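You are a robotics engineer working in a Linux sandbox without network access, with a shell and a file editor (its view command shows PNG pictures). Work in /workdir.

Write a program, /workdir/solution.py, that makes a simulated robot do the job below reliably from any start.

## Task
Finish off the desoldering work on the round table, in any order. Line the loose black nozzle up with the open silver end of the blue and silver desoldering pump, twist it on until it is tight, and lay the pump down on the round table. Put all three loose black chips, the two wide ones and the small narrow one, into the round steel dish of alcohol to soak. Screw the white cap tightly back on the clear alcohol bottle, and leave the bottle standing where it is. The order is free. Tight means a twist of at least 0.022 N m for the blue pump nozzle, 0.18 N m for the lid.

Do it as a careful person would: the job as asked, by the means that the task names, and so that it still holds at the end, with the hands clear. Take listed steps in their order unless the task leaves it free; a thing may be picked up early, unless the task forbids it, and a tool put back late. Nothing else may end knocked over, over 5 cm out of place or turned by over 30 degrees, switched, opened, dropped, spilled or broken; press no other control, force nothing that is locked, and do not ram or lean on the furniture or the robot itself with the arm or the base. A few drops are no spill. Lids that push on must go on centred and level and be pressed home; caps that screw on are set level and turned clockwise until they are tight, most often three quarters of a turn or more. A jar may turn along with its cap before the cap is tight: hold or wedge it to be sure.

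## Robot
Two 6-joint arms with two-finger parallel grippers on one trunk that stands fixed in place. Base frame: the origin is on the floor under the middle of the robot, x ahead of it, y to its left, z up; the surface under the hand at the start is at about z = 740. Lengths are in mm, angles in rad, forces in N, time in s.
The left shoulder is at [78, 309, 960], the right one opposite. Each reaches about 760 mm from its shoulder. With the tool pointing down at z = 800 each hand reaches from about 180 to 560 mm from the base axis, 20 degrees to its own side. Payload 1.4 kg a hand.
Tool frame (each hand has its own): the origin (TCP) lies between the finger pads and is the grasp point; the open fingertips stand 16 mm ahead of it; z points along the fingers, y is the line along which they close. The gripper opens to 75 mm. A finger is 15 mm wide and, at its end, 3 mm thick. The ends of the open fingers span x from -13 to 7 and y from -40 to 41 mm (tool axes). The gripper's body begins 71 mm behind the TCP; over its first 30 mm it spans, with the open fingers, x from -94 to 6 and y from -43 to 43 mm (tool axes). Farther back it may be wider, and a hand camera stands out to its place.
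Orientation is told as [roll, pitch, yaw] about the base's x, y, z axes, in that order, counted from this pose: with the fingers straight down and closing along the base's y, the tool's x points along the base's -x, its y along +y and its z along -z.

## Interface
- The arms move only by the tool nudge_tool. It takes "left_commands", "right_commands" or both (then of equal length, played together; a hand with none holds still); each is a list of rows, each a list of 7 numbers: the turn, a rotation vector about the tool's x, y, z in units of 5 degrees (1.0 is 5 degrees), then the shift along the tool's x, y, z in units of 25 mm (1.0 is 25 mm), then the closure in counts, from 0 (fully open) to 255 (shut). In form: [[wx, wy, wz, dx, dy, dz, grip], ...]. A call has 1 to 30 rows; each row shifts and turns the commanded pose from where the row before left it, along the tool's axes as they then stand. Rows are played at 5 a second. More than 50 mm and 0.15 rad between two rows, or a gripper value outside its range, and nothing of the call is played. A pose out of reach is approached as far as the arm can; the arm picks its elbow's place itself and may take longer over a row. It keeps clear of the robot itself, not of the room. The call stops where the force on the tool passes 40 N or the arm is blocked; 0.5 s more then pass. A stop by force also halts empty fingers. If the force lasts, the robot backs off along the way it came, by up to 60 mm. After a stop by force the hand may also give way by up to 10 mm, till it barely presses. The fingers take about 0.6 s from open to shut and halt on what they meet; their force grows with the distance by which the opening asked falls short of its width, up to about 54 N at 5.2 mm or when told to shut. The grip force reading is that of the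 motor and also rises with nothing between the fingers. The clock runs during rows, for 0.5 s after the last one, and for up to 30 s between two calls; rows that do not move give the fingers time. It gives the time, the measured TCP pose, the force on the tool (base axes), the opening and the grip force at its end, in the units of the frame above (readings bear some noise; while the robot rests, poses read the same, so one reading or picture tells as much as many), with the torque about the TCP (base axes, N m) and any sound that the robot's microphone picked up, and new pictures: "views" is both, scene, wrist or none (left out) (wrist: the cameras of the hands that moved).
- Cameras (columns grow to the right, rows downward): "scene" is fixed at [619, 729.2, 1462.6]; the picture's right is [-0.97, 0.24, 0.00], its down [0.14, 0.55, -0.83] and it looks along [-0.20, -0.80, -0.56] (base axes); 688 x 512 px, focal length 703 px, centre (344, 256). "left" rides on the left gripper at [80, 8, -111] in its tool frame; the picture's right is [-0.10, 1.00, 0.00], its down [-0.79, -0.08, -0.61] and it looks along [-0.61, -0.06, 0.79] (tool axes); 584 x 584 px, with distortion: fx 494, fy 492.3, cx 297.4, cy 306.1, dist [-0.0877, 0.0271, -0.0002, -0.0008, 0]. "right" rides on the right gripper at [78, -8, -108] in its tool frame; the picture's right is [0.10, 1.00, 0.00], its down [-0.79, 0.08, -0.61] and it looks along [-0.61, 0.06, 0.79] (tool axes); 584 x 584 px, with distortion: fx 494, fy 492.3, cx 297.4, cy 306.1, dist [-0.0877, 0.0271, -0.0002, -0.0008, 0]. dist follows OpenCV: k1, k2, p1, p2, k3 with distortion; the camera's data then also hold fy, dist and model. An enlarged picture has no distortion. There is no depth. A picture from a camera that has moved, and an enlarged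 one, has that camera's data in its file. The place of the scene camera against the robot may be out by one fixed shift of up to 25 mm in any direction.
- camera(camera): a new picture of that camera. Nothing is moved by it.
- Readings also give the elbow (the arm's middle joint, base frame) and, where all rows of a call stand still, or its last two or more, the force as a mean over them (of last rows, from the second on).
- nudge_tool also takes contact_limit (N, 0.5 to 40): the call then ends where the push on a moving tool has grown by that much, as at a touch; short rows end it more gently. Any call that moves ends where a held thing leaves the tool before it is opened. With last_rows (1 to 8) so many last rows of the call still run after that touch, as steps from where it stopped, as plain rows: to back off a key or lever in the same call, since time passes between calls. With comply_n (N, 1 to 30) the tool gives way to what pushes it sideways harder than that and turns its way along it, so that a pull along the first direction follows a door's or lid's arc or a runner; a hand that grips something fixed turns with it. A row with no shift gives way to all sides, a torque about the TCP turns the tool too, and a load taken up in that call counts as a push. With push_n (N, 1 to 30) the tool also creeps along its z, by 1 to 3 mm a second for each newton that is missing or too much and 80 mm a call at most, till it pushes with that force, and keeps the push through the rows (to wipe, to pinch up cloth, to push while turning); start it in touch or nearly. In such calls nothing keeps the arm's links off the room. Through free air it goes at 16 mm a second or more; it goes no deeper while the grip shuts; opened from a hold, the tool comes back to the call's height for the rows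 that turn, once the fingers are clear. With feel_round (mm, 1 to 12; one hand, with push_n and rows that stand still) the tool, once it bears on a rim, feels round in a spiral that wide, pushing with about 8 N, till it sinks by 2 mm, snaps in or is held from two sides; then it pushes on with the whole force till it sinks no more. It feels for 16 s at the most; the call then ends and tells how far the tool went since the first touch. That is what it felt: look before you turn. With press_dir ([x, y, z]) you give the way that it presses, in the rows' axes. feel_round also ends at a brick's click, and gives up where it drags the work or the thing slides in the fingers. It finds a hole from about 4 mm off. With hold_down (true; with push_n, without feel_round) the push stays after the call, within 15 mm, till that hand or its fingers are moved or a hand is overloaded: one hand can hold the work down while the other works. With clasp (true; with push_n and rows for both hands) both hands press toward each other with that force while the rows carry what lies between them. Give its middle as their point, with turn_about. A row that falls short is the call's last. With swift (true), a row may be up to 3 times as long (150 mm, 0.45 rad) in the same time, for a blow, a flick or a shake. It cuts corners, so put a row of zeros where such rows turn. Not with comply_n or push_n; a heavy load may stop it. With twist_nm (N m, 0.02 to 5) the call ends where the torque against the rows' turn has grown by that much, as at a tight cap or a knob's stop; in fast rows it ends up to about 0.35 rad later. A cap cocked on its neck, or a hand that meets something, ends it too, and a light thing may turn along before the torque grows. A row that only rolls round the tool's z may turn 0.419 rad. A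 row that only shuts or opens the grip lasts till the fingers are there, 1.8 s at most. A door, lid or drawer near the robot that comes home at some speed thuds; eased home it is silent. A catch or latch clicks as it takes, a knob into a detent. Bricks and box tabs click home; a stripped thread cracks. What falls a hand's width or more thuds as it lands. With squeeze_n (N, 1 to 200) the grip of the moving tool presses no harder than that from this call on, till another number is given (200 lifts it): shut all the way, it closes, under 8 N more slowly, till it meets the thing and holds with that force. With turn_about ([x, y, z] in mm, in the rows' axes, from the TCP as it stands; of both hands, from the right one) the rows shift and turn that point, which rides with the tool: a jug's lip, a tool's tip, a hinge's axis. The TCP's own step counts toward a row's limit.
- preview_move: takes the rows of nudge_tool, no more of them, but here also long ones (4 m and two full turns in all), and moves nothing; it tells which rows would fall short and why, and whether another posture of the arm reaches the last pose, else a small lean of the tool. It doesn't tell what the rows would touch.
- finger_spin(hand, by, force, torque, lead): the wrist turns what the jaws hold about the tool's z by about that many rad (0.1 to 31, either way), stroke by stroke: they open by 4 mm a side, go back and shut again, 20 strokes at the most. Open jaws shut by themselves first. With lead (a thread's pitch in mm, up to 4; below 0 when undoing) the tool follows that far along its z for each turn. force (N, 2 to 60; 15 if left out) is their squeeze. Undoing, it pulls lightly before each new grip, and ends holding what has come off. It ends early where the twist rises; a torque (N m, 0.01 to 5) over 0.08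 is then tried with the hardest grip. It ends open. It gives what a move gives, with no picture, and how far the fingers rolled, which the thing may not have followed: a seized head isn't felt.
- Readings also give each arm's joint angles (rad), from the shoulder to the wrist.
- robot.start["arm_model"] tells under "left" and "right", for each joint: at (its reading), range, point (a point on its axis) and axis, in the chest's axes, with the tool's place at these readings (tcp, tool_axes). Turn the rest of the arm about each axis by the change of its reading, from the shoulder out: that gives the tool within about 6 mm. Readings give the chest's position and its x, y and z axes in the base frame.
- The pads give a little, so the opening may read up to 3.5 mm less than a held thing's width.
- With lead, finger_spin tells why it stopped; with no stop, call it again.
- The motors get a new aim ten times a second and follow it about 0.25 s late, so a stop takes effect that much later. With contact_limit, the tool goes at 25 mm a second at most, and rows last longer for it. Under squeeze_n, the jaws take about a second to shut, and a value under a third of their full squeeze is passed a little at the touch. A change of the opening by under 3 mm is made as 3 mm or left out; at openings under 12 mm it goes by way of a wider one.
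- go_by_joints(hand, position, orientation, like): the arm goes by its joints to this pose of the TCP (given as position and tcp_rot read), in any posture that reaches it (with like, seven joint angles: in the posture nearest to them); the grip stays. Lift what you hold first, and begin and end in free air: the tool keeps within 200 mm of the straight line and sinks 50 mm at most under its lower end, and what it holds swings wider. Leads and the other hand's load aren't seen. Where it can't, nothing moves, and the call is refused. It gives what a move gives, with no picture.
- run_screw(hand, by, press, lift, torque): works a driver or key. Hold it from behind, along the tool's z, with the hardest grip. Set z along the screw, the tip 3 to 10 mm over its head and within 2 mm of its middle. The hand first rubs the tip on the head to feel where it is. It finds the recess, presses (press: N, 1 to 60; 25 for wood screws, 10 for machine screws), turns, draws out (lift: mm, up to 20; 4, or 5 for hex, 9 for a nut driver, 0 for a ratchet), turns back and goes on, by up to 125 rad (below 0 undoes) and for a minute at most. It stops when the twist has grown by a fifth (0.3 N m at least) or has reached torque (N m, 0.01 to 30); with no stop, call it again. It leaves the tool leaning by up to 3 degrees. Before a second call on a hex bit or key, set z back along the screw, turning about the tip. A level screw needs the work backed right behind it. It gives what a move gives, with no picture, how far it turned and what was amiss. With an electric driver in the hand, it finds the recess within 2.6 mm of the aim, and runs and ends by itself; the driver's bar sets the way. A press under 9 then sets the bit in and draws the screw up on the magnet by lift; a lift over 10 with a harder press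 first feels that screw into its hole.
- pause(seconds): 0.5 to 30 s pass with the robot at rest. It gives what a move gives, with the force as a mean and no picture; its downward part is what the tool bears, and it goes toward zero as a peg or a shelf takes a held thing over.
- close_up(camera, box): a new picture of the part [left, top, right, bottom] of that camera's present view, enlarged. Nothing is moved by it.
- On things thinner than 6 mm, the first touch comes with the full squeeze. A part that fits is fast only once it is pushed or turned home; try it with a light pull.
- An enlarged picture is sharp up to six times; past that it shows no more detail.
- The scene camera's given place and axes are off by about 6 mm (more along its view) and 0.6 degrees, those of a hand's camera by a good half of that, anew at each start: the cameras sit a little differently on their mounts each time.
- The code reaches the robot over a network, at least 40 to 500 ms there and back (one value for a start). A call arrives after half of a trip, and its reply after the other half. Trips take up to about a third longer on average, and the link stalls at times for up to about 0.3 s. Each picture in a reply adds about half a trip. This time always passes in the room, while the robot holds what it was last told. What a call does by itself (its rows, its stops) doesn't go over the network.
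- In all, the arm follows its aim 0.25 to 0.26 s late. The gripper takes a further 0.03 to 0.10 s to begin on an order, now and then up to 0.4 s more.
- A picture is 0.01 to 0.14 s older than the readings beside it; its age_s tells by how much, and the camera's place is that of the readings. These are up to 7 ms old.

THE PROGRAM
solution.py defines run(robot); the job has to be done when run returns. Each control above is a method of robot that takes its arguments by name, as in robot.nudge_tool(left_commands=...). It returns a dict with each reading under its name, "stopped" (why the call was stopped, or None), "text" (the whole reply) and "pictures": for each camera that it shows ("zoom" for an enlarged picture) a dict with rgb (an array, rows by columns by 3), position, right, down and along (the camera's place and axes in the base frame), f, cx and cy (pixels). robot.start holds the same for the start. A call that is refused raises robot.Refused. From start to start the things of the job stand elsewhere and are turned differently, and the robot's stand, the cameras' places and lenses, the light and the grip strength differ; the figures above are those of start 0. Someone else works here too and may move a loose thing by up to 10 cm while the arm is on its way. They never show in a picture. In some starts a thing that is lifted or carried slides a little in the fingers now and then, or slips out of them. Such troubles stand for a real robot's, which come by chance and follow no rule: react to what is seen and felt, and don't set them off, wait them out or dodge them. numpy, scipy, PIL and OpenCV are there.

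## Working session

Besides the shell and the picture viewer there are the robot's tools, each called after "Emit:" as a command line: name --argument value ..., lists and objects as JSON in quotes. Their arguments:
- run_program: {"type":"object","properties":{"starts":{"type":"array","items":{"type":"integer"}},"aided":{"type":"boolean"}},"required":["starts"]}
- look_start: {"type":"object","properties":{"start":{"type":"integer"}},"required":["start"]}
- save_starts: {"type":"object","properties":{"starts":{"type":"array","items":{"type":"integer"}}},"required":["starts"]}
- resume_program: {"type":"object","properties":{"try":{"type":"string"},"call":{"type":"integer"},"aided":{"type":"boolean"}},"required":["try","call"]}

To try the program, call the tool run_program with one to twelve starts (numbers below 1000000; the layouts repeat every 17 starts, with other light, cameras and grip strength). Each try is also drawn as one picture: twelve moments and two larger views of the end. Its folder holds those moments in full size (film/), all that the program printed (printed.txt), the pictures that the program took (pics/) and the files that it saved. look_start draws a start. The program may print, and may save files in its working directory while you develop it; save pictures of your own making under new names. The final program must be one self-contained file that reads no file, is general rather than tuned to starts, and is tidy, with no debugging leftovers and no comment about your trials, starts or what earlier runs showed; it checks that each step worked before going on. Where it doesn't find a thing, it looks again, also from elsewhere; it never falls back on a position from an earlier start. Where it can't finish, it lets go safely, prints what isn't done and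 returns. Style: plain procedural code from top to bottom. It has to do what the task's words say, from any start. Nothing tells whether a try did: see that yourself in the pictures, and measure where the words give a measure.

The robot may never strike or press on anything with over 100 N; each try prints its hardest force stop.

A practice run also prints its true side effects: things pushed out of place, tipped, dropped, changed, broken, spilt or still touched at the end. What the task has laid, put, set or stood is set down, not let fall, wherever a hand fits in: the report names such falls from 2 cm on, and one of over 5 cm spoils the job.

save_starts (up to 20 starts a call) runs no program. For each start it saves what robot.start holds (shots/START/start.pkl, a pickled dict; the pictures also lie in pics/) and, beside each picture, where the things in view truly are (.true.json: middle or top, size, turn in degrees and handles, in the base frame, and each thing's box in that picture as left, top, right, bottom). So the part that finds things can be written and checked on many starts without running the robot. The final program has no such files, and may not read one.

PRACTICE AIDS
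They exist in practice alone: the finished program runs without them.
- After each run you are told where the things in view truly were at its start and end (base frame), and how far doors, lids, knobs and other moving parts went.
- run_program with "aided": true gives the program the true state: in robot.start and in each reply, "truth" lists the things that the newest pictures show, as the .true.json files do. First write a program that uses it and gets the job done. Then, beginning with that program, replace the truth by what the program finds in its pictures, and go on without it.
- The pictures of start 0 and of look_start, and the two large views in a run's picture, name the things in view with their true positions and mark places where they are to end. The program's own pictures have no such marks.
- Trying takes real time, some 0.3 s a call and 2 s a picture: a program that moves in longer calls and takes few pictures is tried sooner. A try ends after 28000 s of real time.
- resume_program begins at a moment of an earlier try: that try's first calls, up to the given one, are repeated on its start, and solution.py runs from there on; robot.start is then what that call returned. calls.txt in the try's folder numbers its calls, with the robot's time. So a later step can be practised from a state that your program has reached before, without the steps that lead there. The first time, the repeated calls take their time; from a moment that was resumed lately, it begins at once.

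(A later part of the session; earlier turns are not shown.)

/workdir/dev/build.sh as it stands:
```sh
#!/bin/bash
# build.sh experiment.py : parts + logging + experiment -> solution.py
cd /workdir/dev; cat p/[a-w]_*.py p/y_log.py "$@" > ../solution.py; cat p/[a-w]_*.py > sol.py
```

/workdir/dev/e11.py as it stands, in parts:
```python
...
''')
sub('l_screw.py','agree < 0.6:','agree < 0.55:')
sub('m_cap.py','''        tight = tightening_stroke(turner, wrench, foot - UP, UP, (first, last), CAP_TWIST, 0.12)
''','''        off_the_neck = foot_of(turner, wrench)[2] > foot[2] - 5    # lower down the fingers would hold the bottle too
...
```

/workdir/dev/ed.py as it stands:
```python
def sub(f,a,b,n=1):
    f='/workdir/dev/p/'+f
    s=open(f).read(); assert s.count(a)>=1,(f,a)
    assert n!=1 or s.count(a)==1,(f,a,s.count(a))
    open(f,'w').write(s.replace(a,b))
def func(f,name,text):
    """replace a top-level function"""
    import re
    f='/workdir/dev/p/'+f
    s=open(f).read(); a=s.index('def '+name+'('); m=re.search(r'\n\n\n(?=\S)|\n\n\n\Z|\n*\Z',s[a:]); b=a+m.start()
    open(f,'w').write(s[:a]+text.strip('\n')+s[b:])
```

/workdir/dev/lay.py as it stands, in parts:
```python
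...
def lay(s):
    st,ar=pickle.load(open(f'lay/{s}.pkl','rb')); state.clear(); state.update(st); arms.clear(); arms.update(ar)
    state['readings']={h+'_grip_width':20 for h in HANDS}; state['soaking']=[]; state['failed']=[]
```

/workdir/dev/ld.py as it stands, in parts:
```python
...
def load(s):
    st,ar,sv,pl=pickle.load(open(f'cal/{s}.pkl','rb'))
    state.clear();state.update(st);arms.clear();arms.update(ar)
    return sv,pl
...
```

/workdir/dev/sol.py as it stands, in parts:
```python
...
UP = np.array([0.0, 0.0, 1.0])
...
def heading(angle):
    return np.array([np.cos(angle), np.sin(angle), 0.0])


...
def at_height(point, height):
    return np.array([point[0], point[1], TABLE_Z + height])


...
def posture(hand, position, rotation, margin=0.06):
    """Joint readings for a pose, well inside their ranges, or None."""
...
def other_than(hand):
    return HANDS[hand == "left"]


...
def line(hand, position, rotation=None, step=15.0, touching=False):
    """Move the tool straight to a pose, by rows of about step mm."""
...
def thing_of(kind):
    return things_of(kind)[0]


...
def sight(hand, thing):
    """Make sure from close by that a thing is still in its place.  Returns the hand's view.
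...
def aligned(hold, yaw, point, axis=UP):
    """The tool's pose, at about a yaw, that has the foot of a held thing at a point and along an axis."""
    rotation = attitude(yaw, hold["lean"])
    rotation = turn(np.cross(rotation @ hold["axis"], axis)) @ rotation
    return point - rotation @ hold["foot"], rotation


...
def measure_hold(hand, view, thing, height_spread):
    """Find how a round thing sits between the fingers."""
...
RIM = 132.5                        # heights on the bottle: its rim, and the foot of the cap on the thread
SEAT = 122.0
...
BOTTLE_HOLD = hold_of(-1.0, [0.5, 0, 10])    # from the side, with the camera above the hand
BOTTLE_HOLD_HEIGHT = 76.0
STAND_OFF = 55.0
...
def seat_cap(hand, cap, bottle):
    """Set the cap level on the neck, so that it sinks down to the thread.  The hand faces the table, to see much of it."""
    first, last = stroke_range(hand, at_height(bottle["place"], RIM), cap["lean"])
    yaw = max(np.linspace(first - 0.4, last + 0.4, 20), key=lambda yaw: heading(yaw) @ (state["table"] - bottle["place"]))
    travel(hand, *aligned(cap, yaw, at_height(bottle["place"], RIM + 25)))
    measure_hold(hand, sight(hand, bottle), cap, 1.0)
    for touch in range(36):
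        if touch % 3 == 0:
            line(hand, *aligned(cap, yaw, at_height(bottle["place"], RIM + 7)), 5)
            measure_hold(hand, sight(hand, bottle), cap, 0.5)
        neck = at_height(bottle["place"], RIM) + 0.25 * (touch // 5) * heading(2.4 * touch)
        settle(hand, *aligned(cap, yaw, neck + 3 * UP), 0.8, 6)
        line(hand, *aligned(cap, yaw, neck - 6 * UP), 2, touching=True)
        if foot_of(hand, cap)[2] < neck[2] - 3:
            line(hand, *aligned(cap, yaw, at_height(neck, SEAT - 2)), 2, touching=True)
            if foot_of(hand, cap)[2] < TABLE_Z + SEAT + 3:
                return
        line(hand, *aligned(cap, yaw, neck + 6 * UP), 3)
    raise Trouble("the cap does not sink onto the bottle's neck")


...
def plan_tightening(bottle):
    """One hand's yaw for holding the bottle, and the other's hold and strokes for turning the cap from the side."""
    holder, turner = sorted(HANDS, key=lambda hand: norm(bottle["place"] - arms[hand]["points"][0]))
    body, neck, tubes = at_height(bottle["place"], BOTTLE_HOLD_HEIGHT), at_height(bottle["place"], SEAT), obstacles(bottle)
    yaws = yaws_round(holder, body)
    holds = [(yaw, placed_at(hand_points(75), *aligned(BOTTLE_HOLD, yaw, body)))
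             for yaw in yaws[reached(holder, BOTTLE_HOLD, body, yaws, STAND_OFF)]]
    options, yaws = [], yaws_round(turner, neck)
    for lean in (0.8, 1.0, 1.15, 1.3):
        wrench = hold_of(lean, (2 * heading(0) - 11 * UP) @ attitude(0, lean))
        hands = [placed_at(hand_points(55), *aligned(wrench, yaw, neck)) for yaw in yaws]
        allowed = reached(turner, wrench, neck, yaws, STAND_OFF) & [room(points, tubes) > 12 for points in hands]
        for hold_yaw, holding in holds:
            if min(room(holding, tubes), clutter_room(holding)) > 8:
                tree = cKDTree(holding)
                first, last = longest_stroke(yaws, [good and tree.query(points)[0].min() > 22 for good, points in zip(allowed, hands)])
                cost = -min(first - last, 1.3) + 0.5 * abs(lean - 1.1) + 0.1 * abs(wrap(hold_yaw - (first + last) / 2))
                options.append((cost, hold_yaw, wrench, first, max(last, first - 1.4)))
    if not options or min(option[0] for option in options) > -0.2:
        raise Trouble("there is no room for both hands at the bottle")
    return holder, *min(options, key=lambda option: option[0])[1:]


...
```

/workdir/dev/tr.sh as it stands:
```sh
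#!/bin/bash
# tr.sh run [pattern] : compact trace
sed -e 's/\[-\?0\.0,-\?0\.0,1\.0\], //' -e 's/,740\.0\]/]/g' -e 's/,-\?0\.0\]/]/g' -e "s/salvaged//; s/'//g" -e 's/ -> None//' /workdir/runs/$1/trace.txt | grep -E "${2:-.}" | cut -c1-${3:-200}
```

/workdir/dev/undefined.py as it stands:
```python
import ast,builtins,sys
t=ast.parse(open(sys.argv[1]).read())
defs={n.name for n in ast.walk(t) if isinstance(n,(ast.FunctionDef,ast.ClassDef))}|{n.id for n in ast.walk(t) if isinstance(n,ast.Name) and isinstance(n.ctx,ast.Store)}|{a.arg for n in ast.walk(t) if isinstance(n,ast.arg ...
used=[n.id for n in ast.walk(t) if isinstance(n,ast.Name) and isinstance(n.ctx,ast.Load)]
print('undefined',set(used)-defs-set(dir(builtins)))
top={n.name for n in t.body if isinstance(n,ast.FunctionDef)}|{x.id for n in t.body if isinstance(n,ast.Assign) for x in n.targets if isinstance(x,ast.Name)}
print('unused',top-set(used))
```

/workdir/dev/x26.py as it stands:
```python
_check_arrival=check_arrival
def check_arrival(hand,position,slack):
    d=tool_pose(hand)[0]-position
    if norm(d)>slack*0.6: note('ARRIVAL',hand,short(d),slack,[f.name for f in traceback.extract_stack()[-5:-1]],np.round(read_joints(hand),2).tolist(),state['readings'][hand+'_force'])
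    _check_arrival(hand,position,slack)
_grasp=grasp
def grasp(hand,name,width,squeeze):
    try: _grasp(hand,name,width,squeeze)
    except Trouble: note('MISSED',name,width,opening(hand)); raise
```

```bash
cd /workdir/dev; cp -r p p_044; python3 - <<'E'
from ed import *
func('l_screw.py','reached','''
def reached(hand, hold, point, yaws, back, bend=0.0):
    """For each of some yaws, whether a hand can have a held thing at a point, and draw back from there.

    The elbow has to be bent by more than bend.
    """
    poses = [aligned(hold, yaw, point) for yaw in yaws]
    postures = [posture(hand, position, rotation) for position, rotation in poses]
    return np.array([q is not None and q[2] > bend and posture(hand, position - back * rotation[:, 2], rotation) is not None
                     for q, (position, rotation) in zip(postures, poses)])
''')
sub('m_cap.py','''    for lean in (0.8, 1.0, 1.15, 1.3):
''','''    for lean, (bend, worth) in product((0.8, 1.0, 1.15, 1.3), ((0.0, 1.0), (0.75, 1.8))):    # a stretched arm is unsteady
''')
sub('m_cap.py','reached(turner, wrench, neck, yaws, STAND_OFF) &','reached(turner, wrench, neck, yaws, STAND_OFF, bend) &')
sub('m_cap.py','cost = -min(first - last, 1.3) +','cost = -worth * min(first - last, 1.3) +')
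sub('m_cap.py','''    for touch in range(36):
        if touch % 3 == 0:
            line(hand, *aligned(cap, yaw, at_height(bottle["place"], RIM + 7)), 5)
            measure_hold(hand, sight(hand, bottle), cap, 0.5)
        neck = at_height(bottle["place"], RIM) + 0.25 * (touch // 5) * heading(2.4 * touch)
''','''    line(hand, *aligned(cap, yaw, at_height(bottle["place"], RIM + 7)), 5)
    for touch in range(36):
        measure_hold(hand, sight(hand, bottle), cap, 0.5)
        neck = at_height(bottle["place"], RIM) + 0.22 * np.sqrt(touch) * heading(2.4 * touch)
''')
sub('m_cap.py','line(hand, *aligned(cap, yaw, neck + 6 * UP), 3)','line(hand, *aligned(cap, yaw, neck + 7 * UP), 3)')
E
cat p/[a-w]_*.py > sol.py; cat p_044/[a-w]_*.py > sol44.py
cat > t104.py <<'E'
from lay import *
from multiprocessing import Pool
import time
def one(s):
    lay(s); b=thing_of('bottle'); t=time.time()
    holder,hy,w,first,last=plan_tightening(b); t=time.time()-t
    turner=other_than(holder); neck=at_height(b['place'],SEAT)
    qs=[posture(turner,*aligned(w,y,neck))[2] for y in (first,last)]
    qh=posture(holder,*aligned(BOTTLE_HOLD,hy,at_height(b['place'],BOTTLE_HOLD_HEIGHT)))[2]
    return f"{s:2d} {b['place'][:2].round()} hold {hy:.2f} q{qh:.2f} lean {w['lean']} {first:.2f} {last:.2f} bend {qs[0]:.2f} {qs[1]:.2f} t{t:.1f}"
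with Pool(6) as p: print('\n'.join(p.map(one,range(17))))
E
python3 t104.py > /tmp/new.txt; cp sol.py /tmp/sol_new.py; cp sol44.py sol.py; python3 t104.py > /tmp/old.txt; cp /tmp/sol_new.py sol.py; paste /tmp/old.txt <(cut -c16- /tmp/new.txt)
```

```text
 0 [436. 115.] hold 1.28 q1.39 lean 1.15 1.90 0.50 bend 1.20 1.89 t4.5	hold 1.28 q1.39 lean 1.15 1.90 0.50 bend 1.20 1.89 t7.9
 1 [429. 148.] hold 1.34 q1.51 lean 1.15 1.95 0.55 bend 1.03 1.79 t4.7	hold 1.34 q1.51 lean 1.15 1.95 0.55 bend 1.03 1.79 t8.5
 2 [388. 201.] hold 1.31 q1.57 lean 1.15 2.06 0.66 bend 0.79 1.64 t5.5	hold 1.31 q1.57 lean 1.15 2.06 0.66 bend 0.79 1.64 t9.5
 3 [444. 201.] hold 1.48 q1.50 lean 1.15 1.85 0.65 bend 0.80 1.49 t5.3	hold 1.48 q1.50 lean 1.15 1.85 0.65 bend 0.80 1.49 t9.0
 4 [392.  98.] hold 1.19 q1.54 lean 1.15 2.08 0.68 bend 1.18 2.11 t4.2	hold 1.19 q1.54 lean 1.15 2.08 0.68 bend 1.18 2.11 t7.4
 5 [450. 225.] hold 1.54 q1.50 lean 1.3 1.87 0.53 bend 0.77 1.40 t5.3	hold 1.54 q1.50 lean 1.3 1.87 0.53 bend 0.77 1.40 t8.8
 6 [418. 194.] hold 1.45 q1.63 lean 1.15 2.01 0.61 bend 0.68 1.61 t5.5	hold 1.45 q1.63 lean 1.15 1.88 0.54 bend 1.05 1.58 t10.2
 7 [489. 136.] hold 1.37 q1.11 lean 1.15 1.86 0.53 bend 0.63 1.61 t5.4	hold 1.37 q1.11 lean 1.3 1.86 0.46 bend 0.90 1.70 t10.1
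 8 [516. 123.] hold 1.50 q1.22 lean 1.3 1.81 0.48 bend 0.78 1.68 t5.1	hold 1.50 q1.22 lean 1.3 1.81 0.48 bend 0.78 1.68 t9.3
 9 [418. 187.] hold 1.43 q1.62 lean 1.15 2.00 0.60 bend 0.74 1.63 t5.3	hold 1.43 q1.62 lean 1.15 1.87 0.54 bend 1.08 1.60 t10.4
10 [457. 204.] hold 1.50 q1.46 lean 1.3 1.84 0.50 bend 0.92 1.49 t5.0	hold 1.50 q1.46 lean 1.3 1.84 0.50 bend 0.92 1.49 t10.3
11 [385. 108.] hold 1.20 q1.63 lean 1.15 2.10 0.70 bend 1.15 2.09 t4.5	hold 1.20 q1.63 lean 1.15 2.10 0.70 bend 1.15 2.09 t7.9
12 [477. 159.] hold 1.41 q1.26 lean 1.3 1.90 0.50 bend 0.80 1.66 t4.4	hold 1.41 q1.26 lean 1.3 1.90 0.50 bend 0.80 1.66 t8.1
13 [490. 274.] hold 1.67 q1.31 lean 1.3 1.46 0.66 bend 0.67 0.95 t4.3	hold 1.67 q1.31 lean 1.3 1.33 0.66 bend 0.85 0.95 t7.5
14 [352. 145.] hold 1.38 q1.98 lean 1.15 2.19 0.79 bend 1.08 2.05 t3.9	hold 1.38 q1.98 lean 1.15 2.19 0.79 bend 1.08 2.05 t7.2
15 [418.  80.] hold 1.18 q1.37 lean 1.15 2.02 0.62 bend 1.16 2.10 t3.5	hold 1.18 q1.37 lean 1.15 2.02 0.62 bend 1.16 2.10 t6.6
16 [480. 141.] hold 1.37 q1.19 lean 1.15 1.88 0.54 bend 0.68 1.63 t3.9	hold 1.37 q1.19 lean 1.3 1.88 0.48 bend 0.94 1.73 t6.6
```

```bash
cd /workdir/dev; ./build.sh x26.py; python3 undefined.py sol.py
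```

```text
undefined set()
unused set()
```

Emit:
run_program --starts '[400,401,403,404,407,410,411,413,414,415,416,421]'

```text
start 400: the program ran to its end; ended at 607 s after 328 calls; force stops 0; side effects: none; picture: runs/045_start400/film.png
truly, at the start (base frame, mm): alcohol bottle middle [422.0, 192.0, 806.0], turned -84.0 degrees; salvaged KVM3618T driver chip middle [390.0, -37.0, 742.0], turned 1.0 degrees; wash dish middle [516.0, -64.0, 763.0], turned -45.0 degrees; salvaged KVM3618 driver chip middle [375.0, -107.0, 742.0], turned -79.0 degrees; logic chip middle [448.0, -23.0, 743.0], turned 6.0 degrees; blue desoldering pump middle [384.0, 56.0, 750.0], turned -52.0 degrees; round table top [530.0, 35.0, 740.0], turned -45.0 degrees; blue pump nozzle middle [332.0, -49.0, 753.0], turned -45.0 degrees; blue pump release button middle [395.0, 65.0, 761.0], slid to -0.0 (shut 0.0, open 2.0); lid middle [290.0, 106.0, 748.0], turned -45.0 degrees; blue pump plunger middle [434.0, 95.0, 753.0], slid to -0.0 (shut 0.0, open 26.0); blue soldering iron middle [624.0, -161.0, 755.0], turned -97.0 degrees; white pocket screwdriver middle [650.0, -39.0, 746.0], turned 174.0 degrees
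truly, at the end (base frame, mm): alcohol bottle middle [424.0, 190.0, 806.0], turned -83.0 degrees; salvaged KVM3618T driver chip middle [530.0, -76.0, 749.0], turned 46.0 degrees; wash dish middle [516.0, -64.0, 763.0], turned -45.0 degrees; salvaged KVM3618 driver chip middle [507.0, -55.0, 746.0], turned -91.0 degrees; logic chip middle [539.0, -40.0, 748.0], turned -45.0 degrees; blue desoldering pump middle [382.0, 60.0, 750.0], turned -54.0 degrees; round table top [530.0, 35.0, 740.0], turned -45.0 degrees; lid middle [424.0, 190.0, 868.0], turned 37.0 degrees
truly, parts that move: blue pump release button slides from 0 (shut) to 2 (open) mm: -0 at the start, -0 to -0 on the way, -0 at the end; blue pump plunger slides from 0 (shut) to 26 (open) mm: -0 at the start, -0 to -0 on the way, -0 at the end; green pump plunger slides from 0 (shut) to 26 (open) mm: -0 at the start, -0 to -0 on the way, -0 at the end
All steps are done.

start 401: the program ran to its end; ended at 677 s after 388 calls; force stops 0; side effects: none; picture: runs/045_start401/film.png
truly, at the start (base frame, mm): alcohol bottle middle [464.0, 187.0, 806.0], turned 113.0 degrees; salvaged KVM3618T driver chip middle [459.0, -117.0, 742.0], turned 94.0 degrees; wash dish middle [542.0, -50.0, 763.0], turned 130.0 degrees; salvaged KVM3618 driver chip middle [511.0, -172.0, 742.0], turned 9.0 degrees; logic chip middle [476.0, -22.0, 743.0], turned 21.0 degrees; blue desoldering pump middle [454.0, 56.0, 750.0], turned -52.0 degrees; round table top [601.0, 36.0, 740.0], turned -45.0 degrees; blue pump nozzle middle [403.0, -49.0, 753.0], turned -45.0 degrees; lid middle [361.0, 106.0, 748.0], turned -45.0 degrees; blue pump release button middle [466.0, 65.0, 761.0], slid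 to -0.0 (shut 0.0, open 2.0); blue pump plunger middle [505.0, 95.0, 753.0], slid to -0.0 (shut 0.0, open 26.0)
truly, at the end (base frame, mm): alcohol bottle middle [464.0, 185.0, 806.0], turned 111.0 degrees; wash dish middle [542.0, -50.0, 763.0], turned 130.0 degrees; salvaged KVM3618 driver chip middle [554.0, -66.0, 746.0], turned 89.0 degrees; logic chip middle [531.0, -67.0, 747.0], turned 75.0 degrees; blue desoldering pump middle [457.0, 54.0, 750.0], turned -54.0 degrees; round table top [601.0, 36.0, 740.0], turned -45.0 degrees
truly, parts that move: blue pump release button slides from 0 (shut) to 2 (open) mm: -0 at the start, -0 to -0 on the way, -0 at the end; blue pump plunger slides from 0 (shut) to 26 (open) mm: -0 at the start, -0 to -0 on the way, -0 at the end; green pump plunger slides from 0 (shut) to 26 (open) mm: -0 at the start, -0 to -0 on the way, -0 at the end
An attempt to put a wide chip into the dish failed: the fingers missed the wide chip.
All steps are done.

start 403: the program ran to its end; ended at 791 s after 382 calls; force stops 0; side effects: none; picture: runs/045_start403/film.png
truly, at the start (base frame, mm): alcohol bottle middle [473.0, 158.0, 806.0], turned -89.0 degrees; salvaged KVM3618T driver chip middle [423.0, -198.0, 742.0], turned -39.0 degrees; wash dish middle [490.0, -101.0, 763.0], turned 24.0 degrees; salvaged KVM3618 driver chip middle [452.0, -245.0, 742.0], turned -88.0 degrees; logic chip middle [385.0, -138.0, 743.0], turned 55.0 degrees; blue desoldering pump middle [384.0, -14.0, 750.0], turned -52.0 degrees; round table top [530.0, -35.0, 740.0], turned -45.0 degrees; blue pump nozzle middle [332.0, -120.0, 753.0], turned -45.0 degrees; blue pump release button middle [395.0, -5.0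, 761.0], slid to -0.0 (shut 0.0, open 2.0); lid middle [290.0, 35.0, 748.0], turned -45.0 degrees; blue pump plunger middle [434.0, 24.0, 753.0], slid to -0.0 (shut 0.0, open 26.0); white pocket screwdriver middle [650.0, -110.0, 746.0], turned 174.0 degrees; blue soldering iron middle [624.0, -232.0, 755.0], turned -97.0 degrees
truly, at the end (base frame, mm): alcohol bottle middle [473.0, 155.0, 806.0], turned -87.0 degrees; salvaged KVM3618T driver chip middle [478.0, -91.0, 746.0], turned -143.0 degrees; wash dish middle [490.0, -101.0, 763.0], turned 24.0 degrees; logic chip middle [512.0, -88.0, 747.0], turned 153.0 degrees; blue desoldering pump middle [384.0, -14.0, 750.0], turned -52.0 degrees; round table top [530.0, -35.0, 740.0], turned -45.0 degrees
truly, parts that move: blue pump release button slides from 0 (shut) to 2 (open) mm: -0 at the start, -0 to -0 on the way, -0 at the end; blue pump plunger slides from 0 (shut) to 26 (open) mm: -0 at the start, -0 to -0 on the way, -0 at the end; green pump plunger slides from 0 (shut) to 26 (open) mm: -0 at the start, -0 to -0 on the way, -0 at the end
An attempt to put a wide chip into the dish failed: the fingers missed the wide chip.
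All steps are done.

start 404: the program ran to its end; ended at 700 s after 456 calls; force stops 0; side effects: none; picture: runs/045_start404/film.png
truly, at the start (base frame, mm): alcohol bottle middle [496.0, 277.0, 806.0], turned 62.0 degrees; salvaged KVM3618T driver chip middle [509.0, 41.0, 742.0], turned -158.0 degrees; wash dish middle [552.0, -28.0, 763.0], turned -45.0 degrees; salvaged KVM3618 driver chip middle [502.0, -129.0, 742.0], turned 48.0 degrees; logic chip middle [512.0, -86.0, 743.0], turned -45.0 degrees; blue desoldering pump middle [419.0, 92.0, 750.0], turned -52.0 degrees; round table top [566.0, 71.0, 740.0], turned -45.0 degrees; blue pump nozzle middle [368.0, -14.0, 753.0], turned -45.0 degrees; lid middle [325.0, 142.0, 748.0], turned -45.0 degrees; blue pump release button middle [430.0, 101.0, 761.0], slid to -0.0 (shut 0.0, open 2.0); blue pump plunger middle [469.0, 131.0, 753.0], slid to -0.0 (shut 0.0, open 26.0)
truly, at the end (base frame, mm): alcohol bottle middle [500.0, 277.0, 806.0], turned 61.0 degrees; salvaged KVM3618T driver chip middle [556.0, -43.0, 746.0], turned -173.0 degrees; wash dish middle [552.0, -28.0, 763.0], turned -45.0 degrees; salvaged KVM3618 driver chip middle [556.0, -12.0, 748.0], turned 77.0 degrees; blue desoldering pump middle [421.0, 91.0, 750.0], turned -51.0 degrees; round table top [566.0, 71.0, 740.0], turned -45.0 degrees; lid middle [500.0, 277.0, 868.0], turned -4.0 degrees
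truly, parts that move: blue pump release button slides from 0 (shut) to 2 (open) mm: -0 at the start, -0 to -0 on the way, -0 at the end; blue pump plunger slides from 0 (shut) to 26 (open) mm: -0 at the start, -0 to -0 on the way, -0 at the end; green pump plunger slides from 0 (shut) to 26 (open) mm: -0 at the start, -0 to -0 on the way, -0 at the end; green pump release button slides from 0 (shut) to 2 (open) mm: -0 at the start, -0 to -0 on the way, -0 at the end
All steps are done.

start 407: the program ran to its end; ended at 674 s after 402 calls; force stops 0; side effects: none; picture: runs/045_start407/film.png
truly, at the start (base frame, mm): alcohol bottle middle [486.0, 133.0, 806.0], turned 60.0 degrees; salvaged KVM3618T driver chip middle [589.0, -141.0, 742.0], turned -146.0 degrees; wash dish middle [513.0, -82.0, 763.0], turned 52.0 degrees; salvaged KVM3618 driver chip middle [538.0, -263.0, 742.0], turned -148.0 degrees; logic chip middle [467.0, -138.0, 743.0], turned -42.0 degrees; blue desoldering pump middle [454.0, -14.0, 750.0], turned -52.0 degrees; round table top [601.0, -35.0, 740.0], turned -45.0 degrees; blue pump nozzle middle [403.0, -120.0, 753.0], turned -45.0 degrees; lid middle [361.0, 35.0, 748.0], turned -45.0 degrees; blue pump release button middle [466.0, -6.0, 761.0], slid to -0.0 (shut 0.0, open 2.0); blue pump plunger middle [505.0, 24.0, 753.0], slid to -0.0 (shut 0.0, open 26.0)
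truly, at the end (base frame, mm): alcohol bottle middle [486.0, 130.0, 806.0], turned 60.0 degrees; wash dish middle [513.0, -82.0, 763.0], turned 52.0 degrees; logic chip middle [489.0, -74.0, 747.0], turned -62.0 degrees; blue desoldering pump middle [447.0, -8.0, 750.0], turned -53.0 degrees; round table top [601.0, -35.0, 740.0], turned -45.0 degrees
truly, parts that move: blue pump release button slides from 0 (shut) to 2 (open) mm: -0 at the start, -0 to -0 on the way, -0 at the end; blue pump plunger slides from 0 (shut) to 26 (open) mm: -0 at the start, -0 to -0 on the way, -0 at the end; green pump plunger slides from 0 (shut) to 26 (open) mm: -0 at the start, -0 to -0 on the way, -0 at the end
All steps are done.

start 410: the program ran to its end; ended at 892 s after 589 calls; force stops 0; side effects: none; picture: runs/045_start410/film.png
truly, at the start (base frame, mm): alcohol bottle middle [402.0, 195.0, 806.0], turned 1.0 degrees; salvaged KVM3618T driver chip middle [372.0, -81.0, 742.0], turned 101.0 degrees; wash dish middle [481.0, -99.0, 763.0], turned -45.0 degrees; salvaged KVM3618 driver chip middle [408.0, -202.0, 742.0], turned -112.0 degrees; logic chip middle [383.0, -3.0, 743.0], turned -127.0 degrees; blue desoldering pump middle [348.0, 21.0, 750.0], turned -52.0 degrees; round table top [495.0, 0.0, 740.0], turned -45.0 degrees; blue pump nozzle middle [297.0, -85.0, 753.0], turned -45.0 degrees; blue pump release button middle [360.0, 30.0, 761.0], slid to -0.0 (shut 0.0, open 2.0); lid middle [255.0, 71.0, 748.0], turned -45.0 degrees; blue pump plunger middle [399.0, 60.0, 753.0], slid to -0.0 (shut 0.0, open 26.0); white pocket screwdriver middle [615.0, -74.0, 746.0], turned 174.0 degrees
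truly, at the end (base frame, mm): alcohol bottle middle [405.0, 196.0, 806.0], turned 0.0 degrees; salvaged KVM3618T driver chip middle [474.0, -86.0, 746.0], turned -151.0 degrees; wash dish middle [481.0, -99.0, 763.0], turned -45.0 degrees; logic chip middle [504.0, -86.0, 747.0], turned -60.0 degrees; blue desoldering pump middle [349.0, 23.0, 750.0], turned -54.0 degrees; round table top [495.0, 0.0, 740.0], turned -45.0 degrees; lid middle [405.0, 196.0, 868.0], turned 25.0 degrees
truly, parts that move: blue pump release button slides from 0 (shut) to 2 (open) mm: -0 at the start, -0 to -0 on the way, -0 at the end; blue pump plunger slides from 0 (shut) to 26 (open) mm: -0 at the start, -0 to -0 on the way, -0 at the end
All steps are done.

start 411: the program ran to its end; ended at 712 s after 353 calls; force stops 0; side effects: none; picture: runs/045_start411/film.png
truly, at the start (base frame, mm): alcohol bottle middle [450.0, 205.0, 806.0], turned -102.0 degrees; salvaged KVM3618T driver chip middle [406.0, -97.0, 742.0], turned -119.0 degrees; wash dish middle [465.0, 6.0, 763.0], turned 49.0 degrees; salvaged KVM3618 driver chip middle [482.0, -187.0, 742.0], turned -61.0 degrees; logic chip middle [454.0, -114.0, 743.0], turned 163.0 degrees; blue desoldering pump middle [384.0, 56.0, 750.0], turned -52.0 degrees; round table top [530.0, 36.0, 740.0], turned -45.0 degrees; blue pump nozzle middle [332.0, -49.0, 753.0], turned -45.0 degrees; lid middle [290.0, 106.0, 748.0], turned -45.0 degrees; blue pump release button middle [395.0, 65.0, 761.0], slid to -0.0 (shut 0.0, open 2.0); blue pump plunger middle [434.0, 95.0, 753.0], slid to -0.0 (shut 0.0, open 26.0); newspaper middle [621.0, 136.0, 744.0], its own corners [[462.0, 112.0,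 740.0], [489.0, 82.0, 740.0], [687.0, 262.0, 740.0], [661.0, 291.0, 740.0]], 57% lying open; blue soldering iron middle [624.0, -161.0, 755.0], turned -97.0 degrees; white pocket screwdriver middle [650.0, -39.0, 746.0], turned 174.0 degrees
truly, at the end (base frame, mm): alcohol bottle middle [447.0, 201.0, 806.0], turned -109.0 degrees; salvaged KVM3618T driver chip middle [457.0, -13.0, 749.0], turned -29.0 degrees; wash dish middle [465.0, 6.0, 763.0], turned 49.0 degrees; blue desoldering pump middle [384.0, 59.0, 750.0], turned -54.0 degrees; round table top [530.0, 36.0, 740.0], turned -45.0 degrees; lid middle [447.0, 201.0, 868.0], turned 21.0 degrees
truly, parts that move: blue pump release button slides from 0 (shut) to 2 (open) mm: -0 at the start, -0 to -0 on the way, -0 at the end; blue pump plunger slides from 0 (shut) to 26 (open) mm: -0 at the start, -0 to -0 on the way, -0 at the end
All steps are done.

start 413: the program ran to its end; ended at 939 s after 632 calls; force stops 0; side effects: none; picture: runs/045_start413/film.png
truly, at the start (base frame, mm): alcohol bottle middle [449.0, 230.0, 806.0], turned -18.0 degrees; salvaged KVM3618T driver chip middle [506.0, -222.0, 742.0], turned -103.0 degrees; wash dish middle [437.0, -18.0, 763.0], turned -132.0 degrees; salvaged KVM3618 driver chip middle [470.0, -181.0, 742.0], turned 121.0 degrees; logic chip middle [476.0, -128.0, 743.0], turned 124.0 degrees; blue desoldering pump middle [384.0, 56.0, 750.0], turned -52.0 degrees; round table top [530.0, 36.0, 740.0], turned -45.0 degrees; blue pump nozzle middle [332.0, -49.0, 753.0], turned -45.0 degrees; blue pump release button middle [395.0, 65.0, 761.0], slid to -0.0 (shut 0.0, open 2.0); lid middle [290.0, 106.0, 748.0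], turned -45.0 degrees; blue pump plunger middle [434.0, 95.0, 753.0], slid to -0.0 (shut 0.0, open 26.0); blue soldering iron middle [624.0, -161.0, 755.0], turned -97.0 degrees; white pocket screwdriver middle [650.0, -39.0, 746.0], turned 174.0 degrees
truly, at the end (base frame, mm): alcohol bottle middle [449.0, 227.0, 806.0], turned -17.0 degrees; wash dish middle [437.0, -18.0, 763.0], turned -132.0 degrees; salvaged KVM3618 driver chip middle [445.0, -30.0, 747.0], turned -154.0 degrees; logic chip middle [411.0, -21.0, 747.0], turned 135.0 degrees; blue desoldering pump middle [381.0, 60.0, 750.0], turned -56.0 degrees; round table top [530.0, 36.0, 740.0], turned -45.0 degrees; lid middle [449.0, 227.0, 868.0], turned 21.0 degrees
truly, parts that move: blue pump release button slides from 0 (shut) to 2 (open) mm: -0 at the start, -0 to -0 on the way, -0 at the end; blue pump plunger slides from 0 (shut) to 26 (open) mm: -0 at the start, -0 to -0 on the way, -0 at the end; green pump plunger slides from 0 (shut) to 26 (open) mm: -0 at the start, -0 to -0 on the way, -0 at the end; green pump release button slides from 0 (shut) to 2 (open) mm: -0 at the start, -0 to -0 on the way, -0 at the end
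An attempt to put a wide chip into the dish failed: the fingers missed the wide chip.
All steps are done.

start 414: the program ran to its end; ended at 684 s after 368 calls; force stops 0; side effects: none; picture: runs/045_start414/film.png
truly, at the start (base frame, mm): alcohol bottle middle [415.0, 194.0, 806.0], turned 32.0 degrees; salvaged KVM3618T driver chip middle [455.0, -132.0, 742.0], turned -43.0 degrees; wash dish middle [467.0, -13.0, 763.0], turned 3.0 degrees; salvaged KVM3618 driver chip middle [489.0, -215.0, 742.0], turned -8.0 degrees; logic chip middle [374.0, -97.0, 743.0], turned -66.0 degrees; blue desoldering pump middle [384.0, 56.0, 750.0], turned -52.0 degrees; round table top [530.0, 35.0, 740.0], turned -45.0 degrees; blue pump nozzle middle [332.0, -49.0, 753.0], turned -45.0 degrees; blue pump release button middle [395.0, 65.0, 761.0], slid to -0.0 (shut 0.0, open 2.0); lid middle [290.0, 106.0, 748.0], turned -45.0 degrees; blue pump plunger middle [434.0, 95.0, 753.0], slid to -0.0 (shut 0.0, open 26.0); blue soldering iron middle [624.0, -161.0, 755.0], turned -97.0 degrees; white pocket screwdriver middle [650.0, -39.0, 746.0], turned 174.0 degrees
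truly, at the end (base frame, mm): alcohol bottle middle [416.0, 193.0, 806.0], turned 32.0 degrees; wash dish middle [467.0, -13.0, 763.0], turned 2.0 degrees; logic chip middle [486.0, 4.0, 747.0], turned -40.0 degrees; blue desoldering pump middle [386.0, 51.0, 750.0], turned -52.0 degrees; round table top [530.0, 35.0, 740.0], turned -45.0 degrees; lid middle [416.0, 193.0, 868.0], turned 38.0 degrees
truly, parts that move: blue pump release button slides from 0 (shut) to 2 (open) mm: -0 at the start, -0 to -0 on the way, -0 at the end; blue pump plunger slides from 0 (shut) to 26 (open) mm: -0 at the start, -0 to -0 on the way, -0 at the end; green pump plunger slides from 0 (shut) to 26 (open) mm: -0 at the start, -0 to -0 on the way, -0 at the end
All steps are done.

start 415: the program ran to its end; ended at 635 s after 392 calls; force stops 0; side effects: none; picture: runs/045_start415/film.png
truly, at the start (base frame, mm): alcohol bottle middle [490.0, 129.0, 806.0], turned 3.0 degrees; salvaged KVM3618T driver chip middle [451.0, -67.0, 742.0], turned 90.0 degrees; wash dish middle [520.0, -107.0, 763.0], turned -140.0 degrees; salvaged KVM3618 driver chip middle [507.0, -225.0, 742.0], turned -158.0 degrees; logic chip middle [413.0, -110.0, 743.0], turned 36.0 degrees; blue desoldering pump middle [419.0, 21.0, 750.0], turned -52.0 degrees; round table top [566.0, 0.0, 740.0], turned -45.0 degrees; blue pump nozzle middle [368.0, -85.0, 753.0], turned -45.0 degrees; blue pump release button middle [430.0, 30.0, 761.0], slid to -0.0 (shut 0.0, open 2.0); lid middle [325.0, 71.0, 748.0], turned -45.0 degrees; blue pump plunger middle [469.0, 60.0, 753.0], slid to -0.0 (shut 0.0, open 26.0); blue soldering iron middle [659.0, -197.0, 755.0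], turned -97.0 degrees; white pocket screwdriver middle [686.0, -75.0, 746.0], turned 174.0 degrees
truly, at the end (base frame, mm): alcohol bottle middle [491.0, 131.0, 806.0], turned 2.0 degrees; salvaged KVM3618T driver chip middle [520.0, -88.0, 746.0], turned 6.0 degrees; wash dish middle [520.0, -107.0, 763.0], turned -140.0 degrees; logic chip middle [501.0, -109.0, 748.0], turned 168.0 degrees; blue desoldering pump middle [422.0, 19.0, 750.0], turned -53.0 degrees; round table top [566.0, 0.0, 740.0], turned -45.0 degrees
truly, parts that move: blue pump release button slides from 0 (shut) to 2 (open) mm: -0 at the start, -0 to -0 on the way, -0 at the end; blue pump plunger slides from 0 (shut) to 26 (open) mm: -0 at the start, -0 to -0 on the way, -0 at the end; green pump plunger slides from 0 (shut) to 26 (open) mm: -0 at the start, -0 to -0 on the way, -0 at the end
All steps are done.

start 416: the program ran to its end; ended at 765 s after 500 calls; force stops 0; side effects: none; picture: runs/045_start416/film.png
truly, at the start (base frame, mm): alcohol bottle middle [512.0, 118.0, 806.0], turned 123.0 degrees; salvaged KVM3618T driver chip middle [529.0, -233.0, 742.0], turned -76.0 degrees; wash dish middle [587.0, -134.0, 763.0], turned -45.0 degrees; salvaged KVM3618 driver chip middle [582.0, -293.0, 742.0], turned 19.0 degrees; logic chip middle [499.0, -122.0, 743.0], turned -137.0 degrees; blue desoldering pump middle [454.0, -14.0, 750.0], turned -52.0 degrees; round table top [601.0, -35.0, 740.0], turned -45.0 degrees; blue pump nozzle middle [403.0, -120.0, 753.0], turned -45.0 degrees; lid middle [361.0, 35.0, 748.0], turned -45.0 degrees; blue pump plunger middle [505.0, 25.0, 753.0], slid to -0.0 (shut 0.0, open 26.0)
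truly, at the end (base frame, mm): alcohol bottle middle [510.0, 112.0, 806.0], turned 124.0 degrees; wash dish middle [587.0, -134.0, 763.0], turned -45.0 degrees; salvaged KVM3618 driver chip middle [603.0, -142.0, 749.0], turned 36.0 degrees; logic chip middle [580.0, -149.0, 747.0], turned -64.0 degrees; blue desoldering pump middle [458.0, -16.0, 750.0], turned -52.0 degrees; round table top [601.0, -35.0, 740.0], turned -45.0 degrees
truly, parts that move: blue pump plunger slides from 0 (shut) to 26 (open) mm: -0 at the start, -0 to -0 on the way, -0 at the end; blue pump release button slides from 0 (shut) to 2 (open) mm: -0 at the start, -0 to -0 on the way, -0 at the end; green pump plunger slides from 0 (shut) to 26 (open) mm: -0 at the start, -0 to -0 on the way, -0 at the end
All steps are done.

start 421: the program ran to its end; ended at 778 s after 443 calls; force stops 0; side effects: none; picture: runs/045_start421/film.png
truly, at the start (base frame, mm): alcohol bottle middle [496.0, 277.0, 806.0], turned 62.0 degrees; salvaged KVM3618T driver chip middle [509.0, 41.0, 742.0], turned -158.0 degrees; wash dish middle [552.0, -28.0, 763.0], turned -45.0 degrees; salvaged KVM3618 driver chip middle [502.0, -129.0, 742.0], turned 48.0 degrees; logic chip middle [512.0, -86.0, 743.0], turned -45.0 degrees; blue desoldering pump middle [419.0, 92.0, 750.0], turned -52.0 degrees; round table top [566.0, 71.0, 740.0], turned -45.0 degrees; blue pump nozzle middle [368.0, -14.0, 753.0], turned -45.0 degrees; blue pump release button middle [430.0, 101.0, 761.0], slid to -0.0 (shut 0.0, open 2.0); lid middle [325.0, 142.0, 748.0], turned -45.0 degrees; blue pump plunger middle [469.0, 131.0, 753.0], slid to -0.0 (shut 0.0, open 26.0); blue soldering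 iron middle [659.0, -126.0, 755.0], turned -97.0 degrees; white pocket screwdriver middle [686.0, -4.0, 746.0], turned 174.0 degrees
truly, at the end (base frame, mm): alcohol bottle middle [497.0, 275.0, 806.0], turned 61.0 degrees; wash dish middle [552.0, -28.0, 763.0], turned -45.0 degrees; logic chip middle [583.0, -31.0, 748.0], turned 64.0 degrees; blue desoldering pump middle [421.0, 91.0, 750.0], turned -54.0 degrees; round table top [566.0, 71.0, 740.0], turned -45.0 degrees; lid middle [497.0, 275.0, 868.0], turned -2.0 degrees
truly, parts that move: blue pump release button slides from 0 (shut) to 2 (open) mm: -0 at the start, -0 to -0 on the way, -0 at the end; blue pump plunger slides from 0 (shut) to 26 (open) mm: -0 at the start, -0 to -0 on the way, -0 at the end; green pump plunger slides from 0 (shut) to 26 (open) mm: -0 at the start, -0 to -0 on the way, -0 at the end; green pump release button slides from 0 (shut) to 2 (open) mm: -0 at the start, -0 to -0 on the way, -0 at the end
An attempt to put the narrow chip into the dish failed: the narrow chip is not where it was.
All steps are done.
```

```bash
cd /workdir; cp dev/final1.py solution.py; cd dev; for r in ../runs/045_*; do r=$(basename $r); echo "$r pecks $(./tr.sh $r 'touch left cap' | wc -l) $(./tr.sh $r 'ARRIVAL|MISSED|RAISED' 150 | tr '\n' ';')"; done; cd ..; python3 dev/ends.py 045; cat dev/ends.py | head -30
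```

```text
045_start400 pecks 2 [117 206.0] ARRIVAL right [-0.9,-0.4,-5.4] 8 [attempt, close_bottle, tighten_cap, settle] [0.73, 1.21, 0.63, 0.68, 0.48, -0.92] [0.6, 0.6, -0.8];
045_start401 pecks 5 [300 505.6] MISSED wide chip 31.0 0.0;[300 505.6] pick_up RAISED Trouble(the fingers missed the wide chip);
045_start403 pecks 5 [269 538.3] MISSED wide chip 31.0 0.0;[269 538.3] pick_up RAISED Trouble(the fingers missed the wide chip);
045_start404 pecks 12 
045_start407 pecks 9 
045_start410 pecks 33 
045_start411 pecks 4 
045_start413 pecks 33 [510 703.5] MISSED wide chip 31.0 0.0;[510 703.5] pick_up RAISED Trouble(the fingers missed the wide chip);
045_start414 pecks 8 
045_start415 pecks 8 
045_start416 pecks 21 
045_start421 pecks 7 [387 655.0] pick_up RAISED Trouble(the narrow chip is not where it was);
import sys,glob,os,json,cv2,numpy as np
run=sys.argv[1]
A=[];B=[]
for d in sorted(glob.glob(f'runs/{run}_start*')):
    s=d.split('start')[1]
    f=sorted(glob.glob(d+'/film/*.png'))[-1]
    im=cv2.imread(f); h,w=im.shape[:2]
    c=im[int(h*.3):int(h*.85),int(w*.2):int(w*.85)]
    c=cv2.resize(c,(520,330),interpolation=cv2.INTER_CUBIC); cv2.putText(c,s,(5,22),0,.8,(0,255,255),2); A.append(c)
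    p=[q for q in sorted(glob.glob(d+'/pics/*.png')) if q.endswith(('right.png','left.png'))][-1]
    c=cv2.imread(p)[40:480,72:512]; c=cv2.resize(c,(390,390)); cv2.putText(c,s,(5,22),0,.8,(0,255,255),2); B.append(c)
def grid(L,n):
    while len(L)%n: L.append(np.zeros_like(L[0]))
    return np.vstack([np.hstack(L[i:i+n]) for i in range(0,len(L),n)])
cv2.imwrite(f'/tmp/end_{run}.png',grid(A,3)); cv2.imwrite(f'/tmp/dish_{run}.png',grid(B,4))
```

```bash
cd /workdir/dev; python3 t102.py >/dev/null; cat > t105.py <<'E'
import pickle,numpy as np,cv2
np.set_printoptions(precision=2,suppress=True,linewidth=200)
out=pickle.load(open('/tmp/pk.pkl','rb'))
def rot(v,a): return np.array([v[0]*np.cos(a)+v[1]*np.sin(a),-v[0]*np.sin(a)+v[1]*np.cos(a)])
ims=[]
for run,yaw,b,end,P in out:
    if run[:3]<'044': continue
    Q=[p for p in P if p[3][2]-p[2][2]>864]
    im=np.full((260,260,3),255,np.uint8)
    for k in range(-3,4):
        cv2.line(im,(130+k*45,0),(130+k*45,260),(220,220,220) if k else (0,0,0),1); cv2.line(im,(0,130+k*45),(260,130+k*45),(220,220,220) if k else (0,0,0),1)
    for i,(n,fr,miss,foot,_) in enumerate(Q):
        k=i%36
        sp=(0.25*(k//5) if run[:3]=='044' else 0.22*k**.5)*np.array([np.cos(2.4*k),np.sin(2.4*k)])
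        a,c=rot(fr[:2]+sp,b),rot(miss[:2]+sp,b); ok=i==len(Q)-1
        f=lambda v:(int(130+45*v[0]),int(130-45*v[1]))
        cv2.line(im,f(a),f(c),(0,160,0) if ok else (150,150,255),2 if ok else 1); cv2.circle(im,f(c),4 if ok else 2,(0,160,0) if ok else (0,0,255),-1)
    print(run,len(Q),'aim',rot(sp,b),'from',a,'miss',c,'end',rot(end,b))
    cv2.putText(im,run[9:]+' n'+str(len(Q)),(3,15),0,.5,(0,0,0),1); im[:,-1]=0; im[-1]=0
    if len(Q)>5: ims.append(im)
while len(ims)%5: ims.append(np.zeros_like(ims[0]))
cv2.imwrite('/tmp/pecks.png',np.vstack([np.hstack(ims[i:i+5]) for i in range(0,len(ims),5)]))
E
python3 t105.py
```

```text
044_start217 11 aim [ 0.24 -0.44] from [-0.07 -0.26] miss [ 0.43 -0.22] end [ 0.87 -0.94]
044_start316 1 aim [0. 0.] from [0.41 0.03] miss [ 0.53 -0.98] end [ 0.22 -0.67]
044_start332 1 aim [0. 0.] from [-0.06 -0.76] miss [1.07 0.26] end [ 1.49 -0.34]
044_start338 1 aim [0. 0.] from [ 0.11 -0.17] miss [ 0.28 -0.05] end [0.47 0.2 ]
044_start341 2 aim [-0.  0.] from [ 0.22 -0.01] miss [ 1.05 -1.05] end [ 0.57 -0.28]
044_start343 9 aim [0.2  0.15] from [0.97 0.37] miss [ 0.39 -0.53] end [ 1.19 -0.18]
044_start345 50 aim [ 0.5  -0.01] from [0.01 0.4 ] miss [ 1.37 -0.74] end [ 1.16 -0.17]
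044_start348 12 aim [-0.06  0.5 ] from [0.27 0.75] miss [0.2  0.17] end [-0.47  0.56]
044_start352 11 aim [ 0.36 -0.35] from [ 0.06 -0.68] miss [ 0.91 -0.67] end [ 0.94 -0.5 ]
044_start356 16 aim [ 0.22 -0.72] from [ 0.03 -0.8 ] miss [ 0.96 -1.15] end [ 0.46 -0.78]
045_start400 1 aim [0. 0.] from [-0.66 -0.23] miss [ 0.34 -0.36] end [ 0.89 -0.43]
045_start401 4 aim [0.13 0.36] from [0.51 0.48] miss [ 0.06 -0.08] end [0.03 0.54]
045_start403 4 aim [0.11 0.37] from [0.57 0.  ] miss [0.65 0.36] end [ 1.28 -0.26]
045_start404 11 aim [ 0.34 -0.61] from [ 0.53 -0.49] miss [ 0.33 -0.51] end [ 0.85 -0.64]
045_start407 8 aim [-0.03 -0.58] from [-0.08 -0.71] miss [ 0.84 -1.07] end [ 0.09 -0.94]
045_start410 32 aim [ 0.98 -0.74] from [ 1.73 -0.46] miss [ 1.24 -1.17] end [ 1.47 -0.53]
045_start411 3 aim [ 0.11 -0.29] from [ 0.19 -0.58] miss [ 0.33 -0.33] end [0.67 0.19]
045_start413 32 aim [ 0.86 -0.87] from [ 0.93 -0.25] miss [ 0.72 -0.9 ] end [ 1.36 -0.64]
045_start414 7 aim [-0.3   0.45] from [-0.2  -0.15] miss [0.43 0.8 ] end [0.35 0.22]
045_start415 7 aim [-0.34  0.42] from [0.76 0.9 ] miss [ 0.49 -0.08] end [1.11 0.71]
045_start416 20 aim [-0.43  0.86] from [-0.53  0.59] miss [ 0.97 -0.82] end [0.84 0.81]
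045_start421 6 aim [ 0.43 -0.23] from [ 1.36 -0.56] miss [-0.72 -0.82] end [-0.28 -0.22]
```

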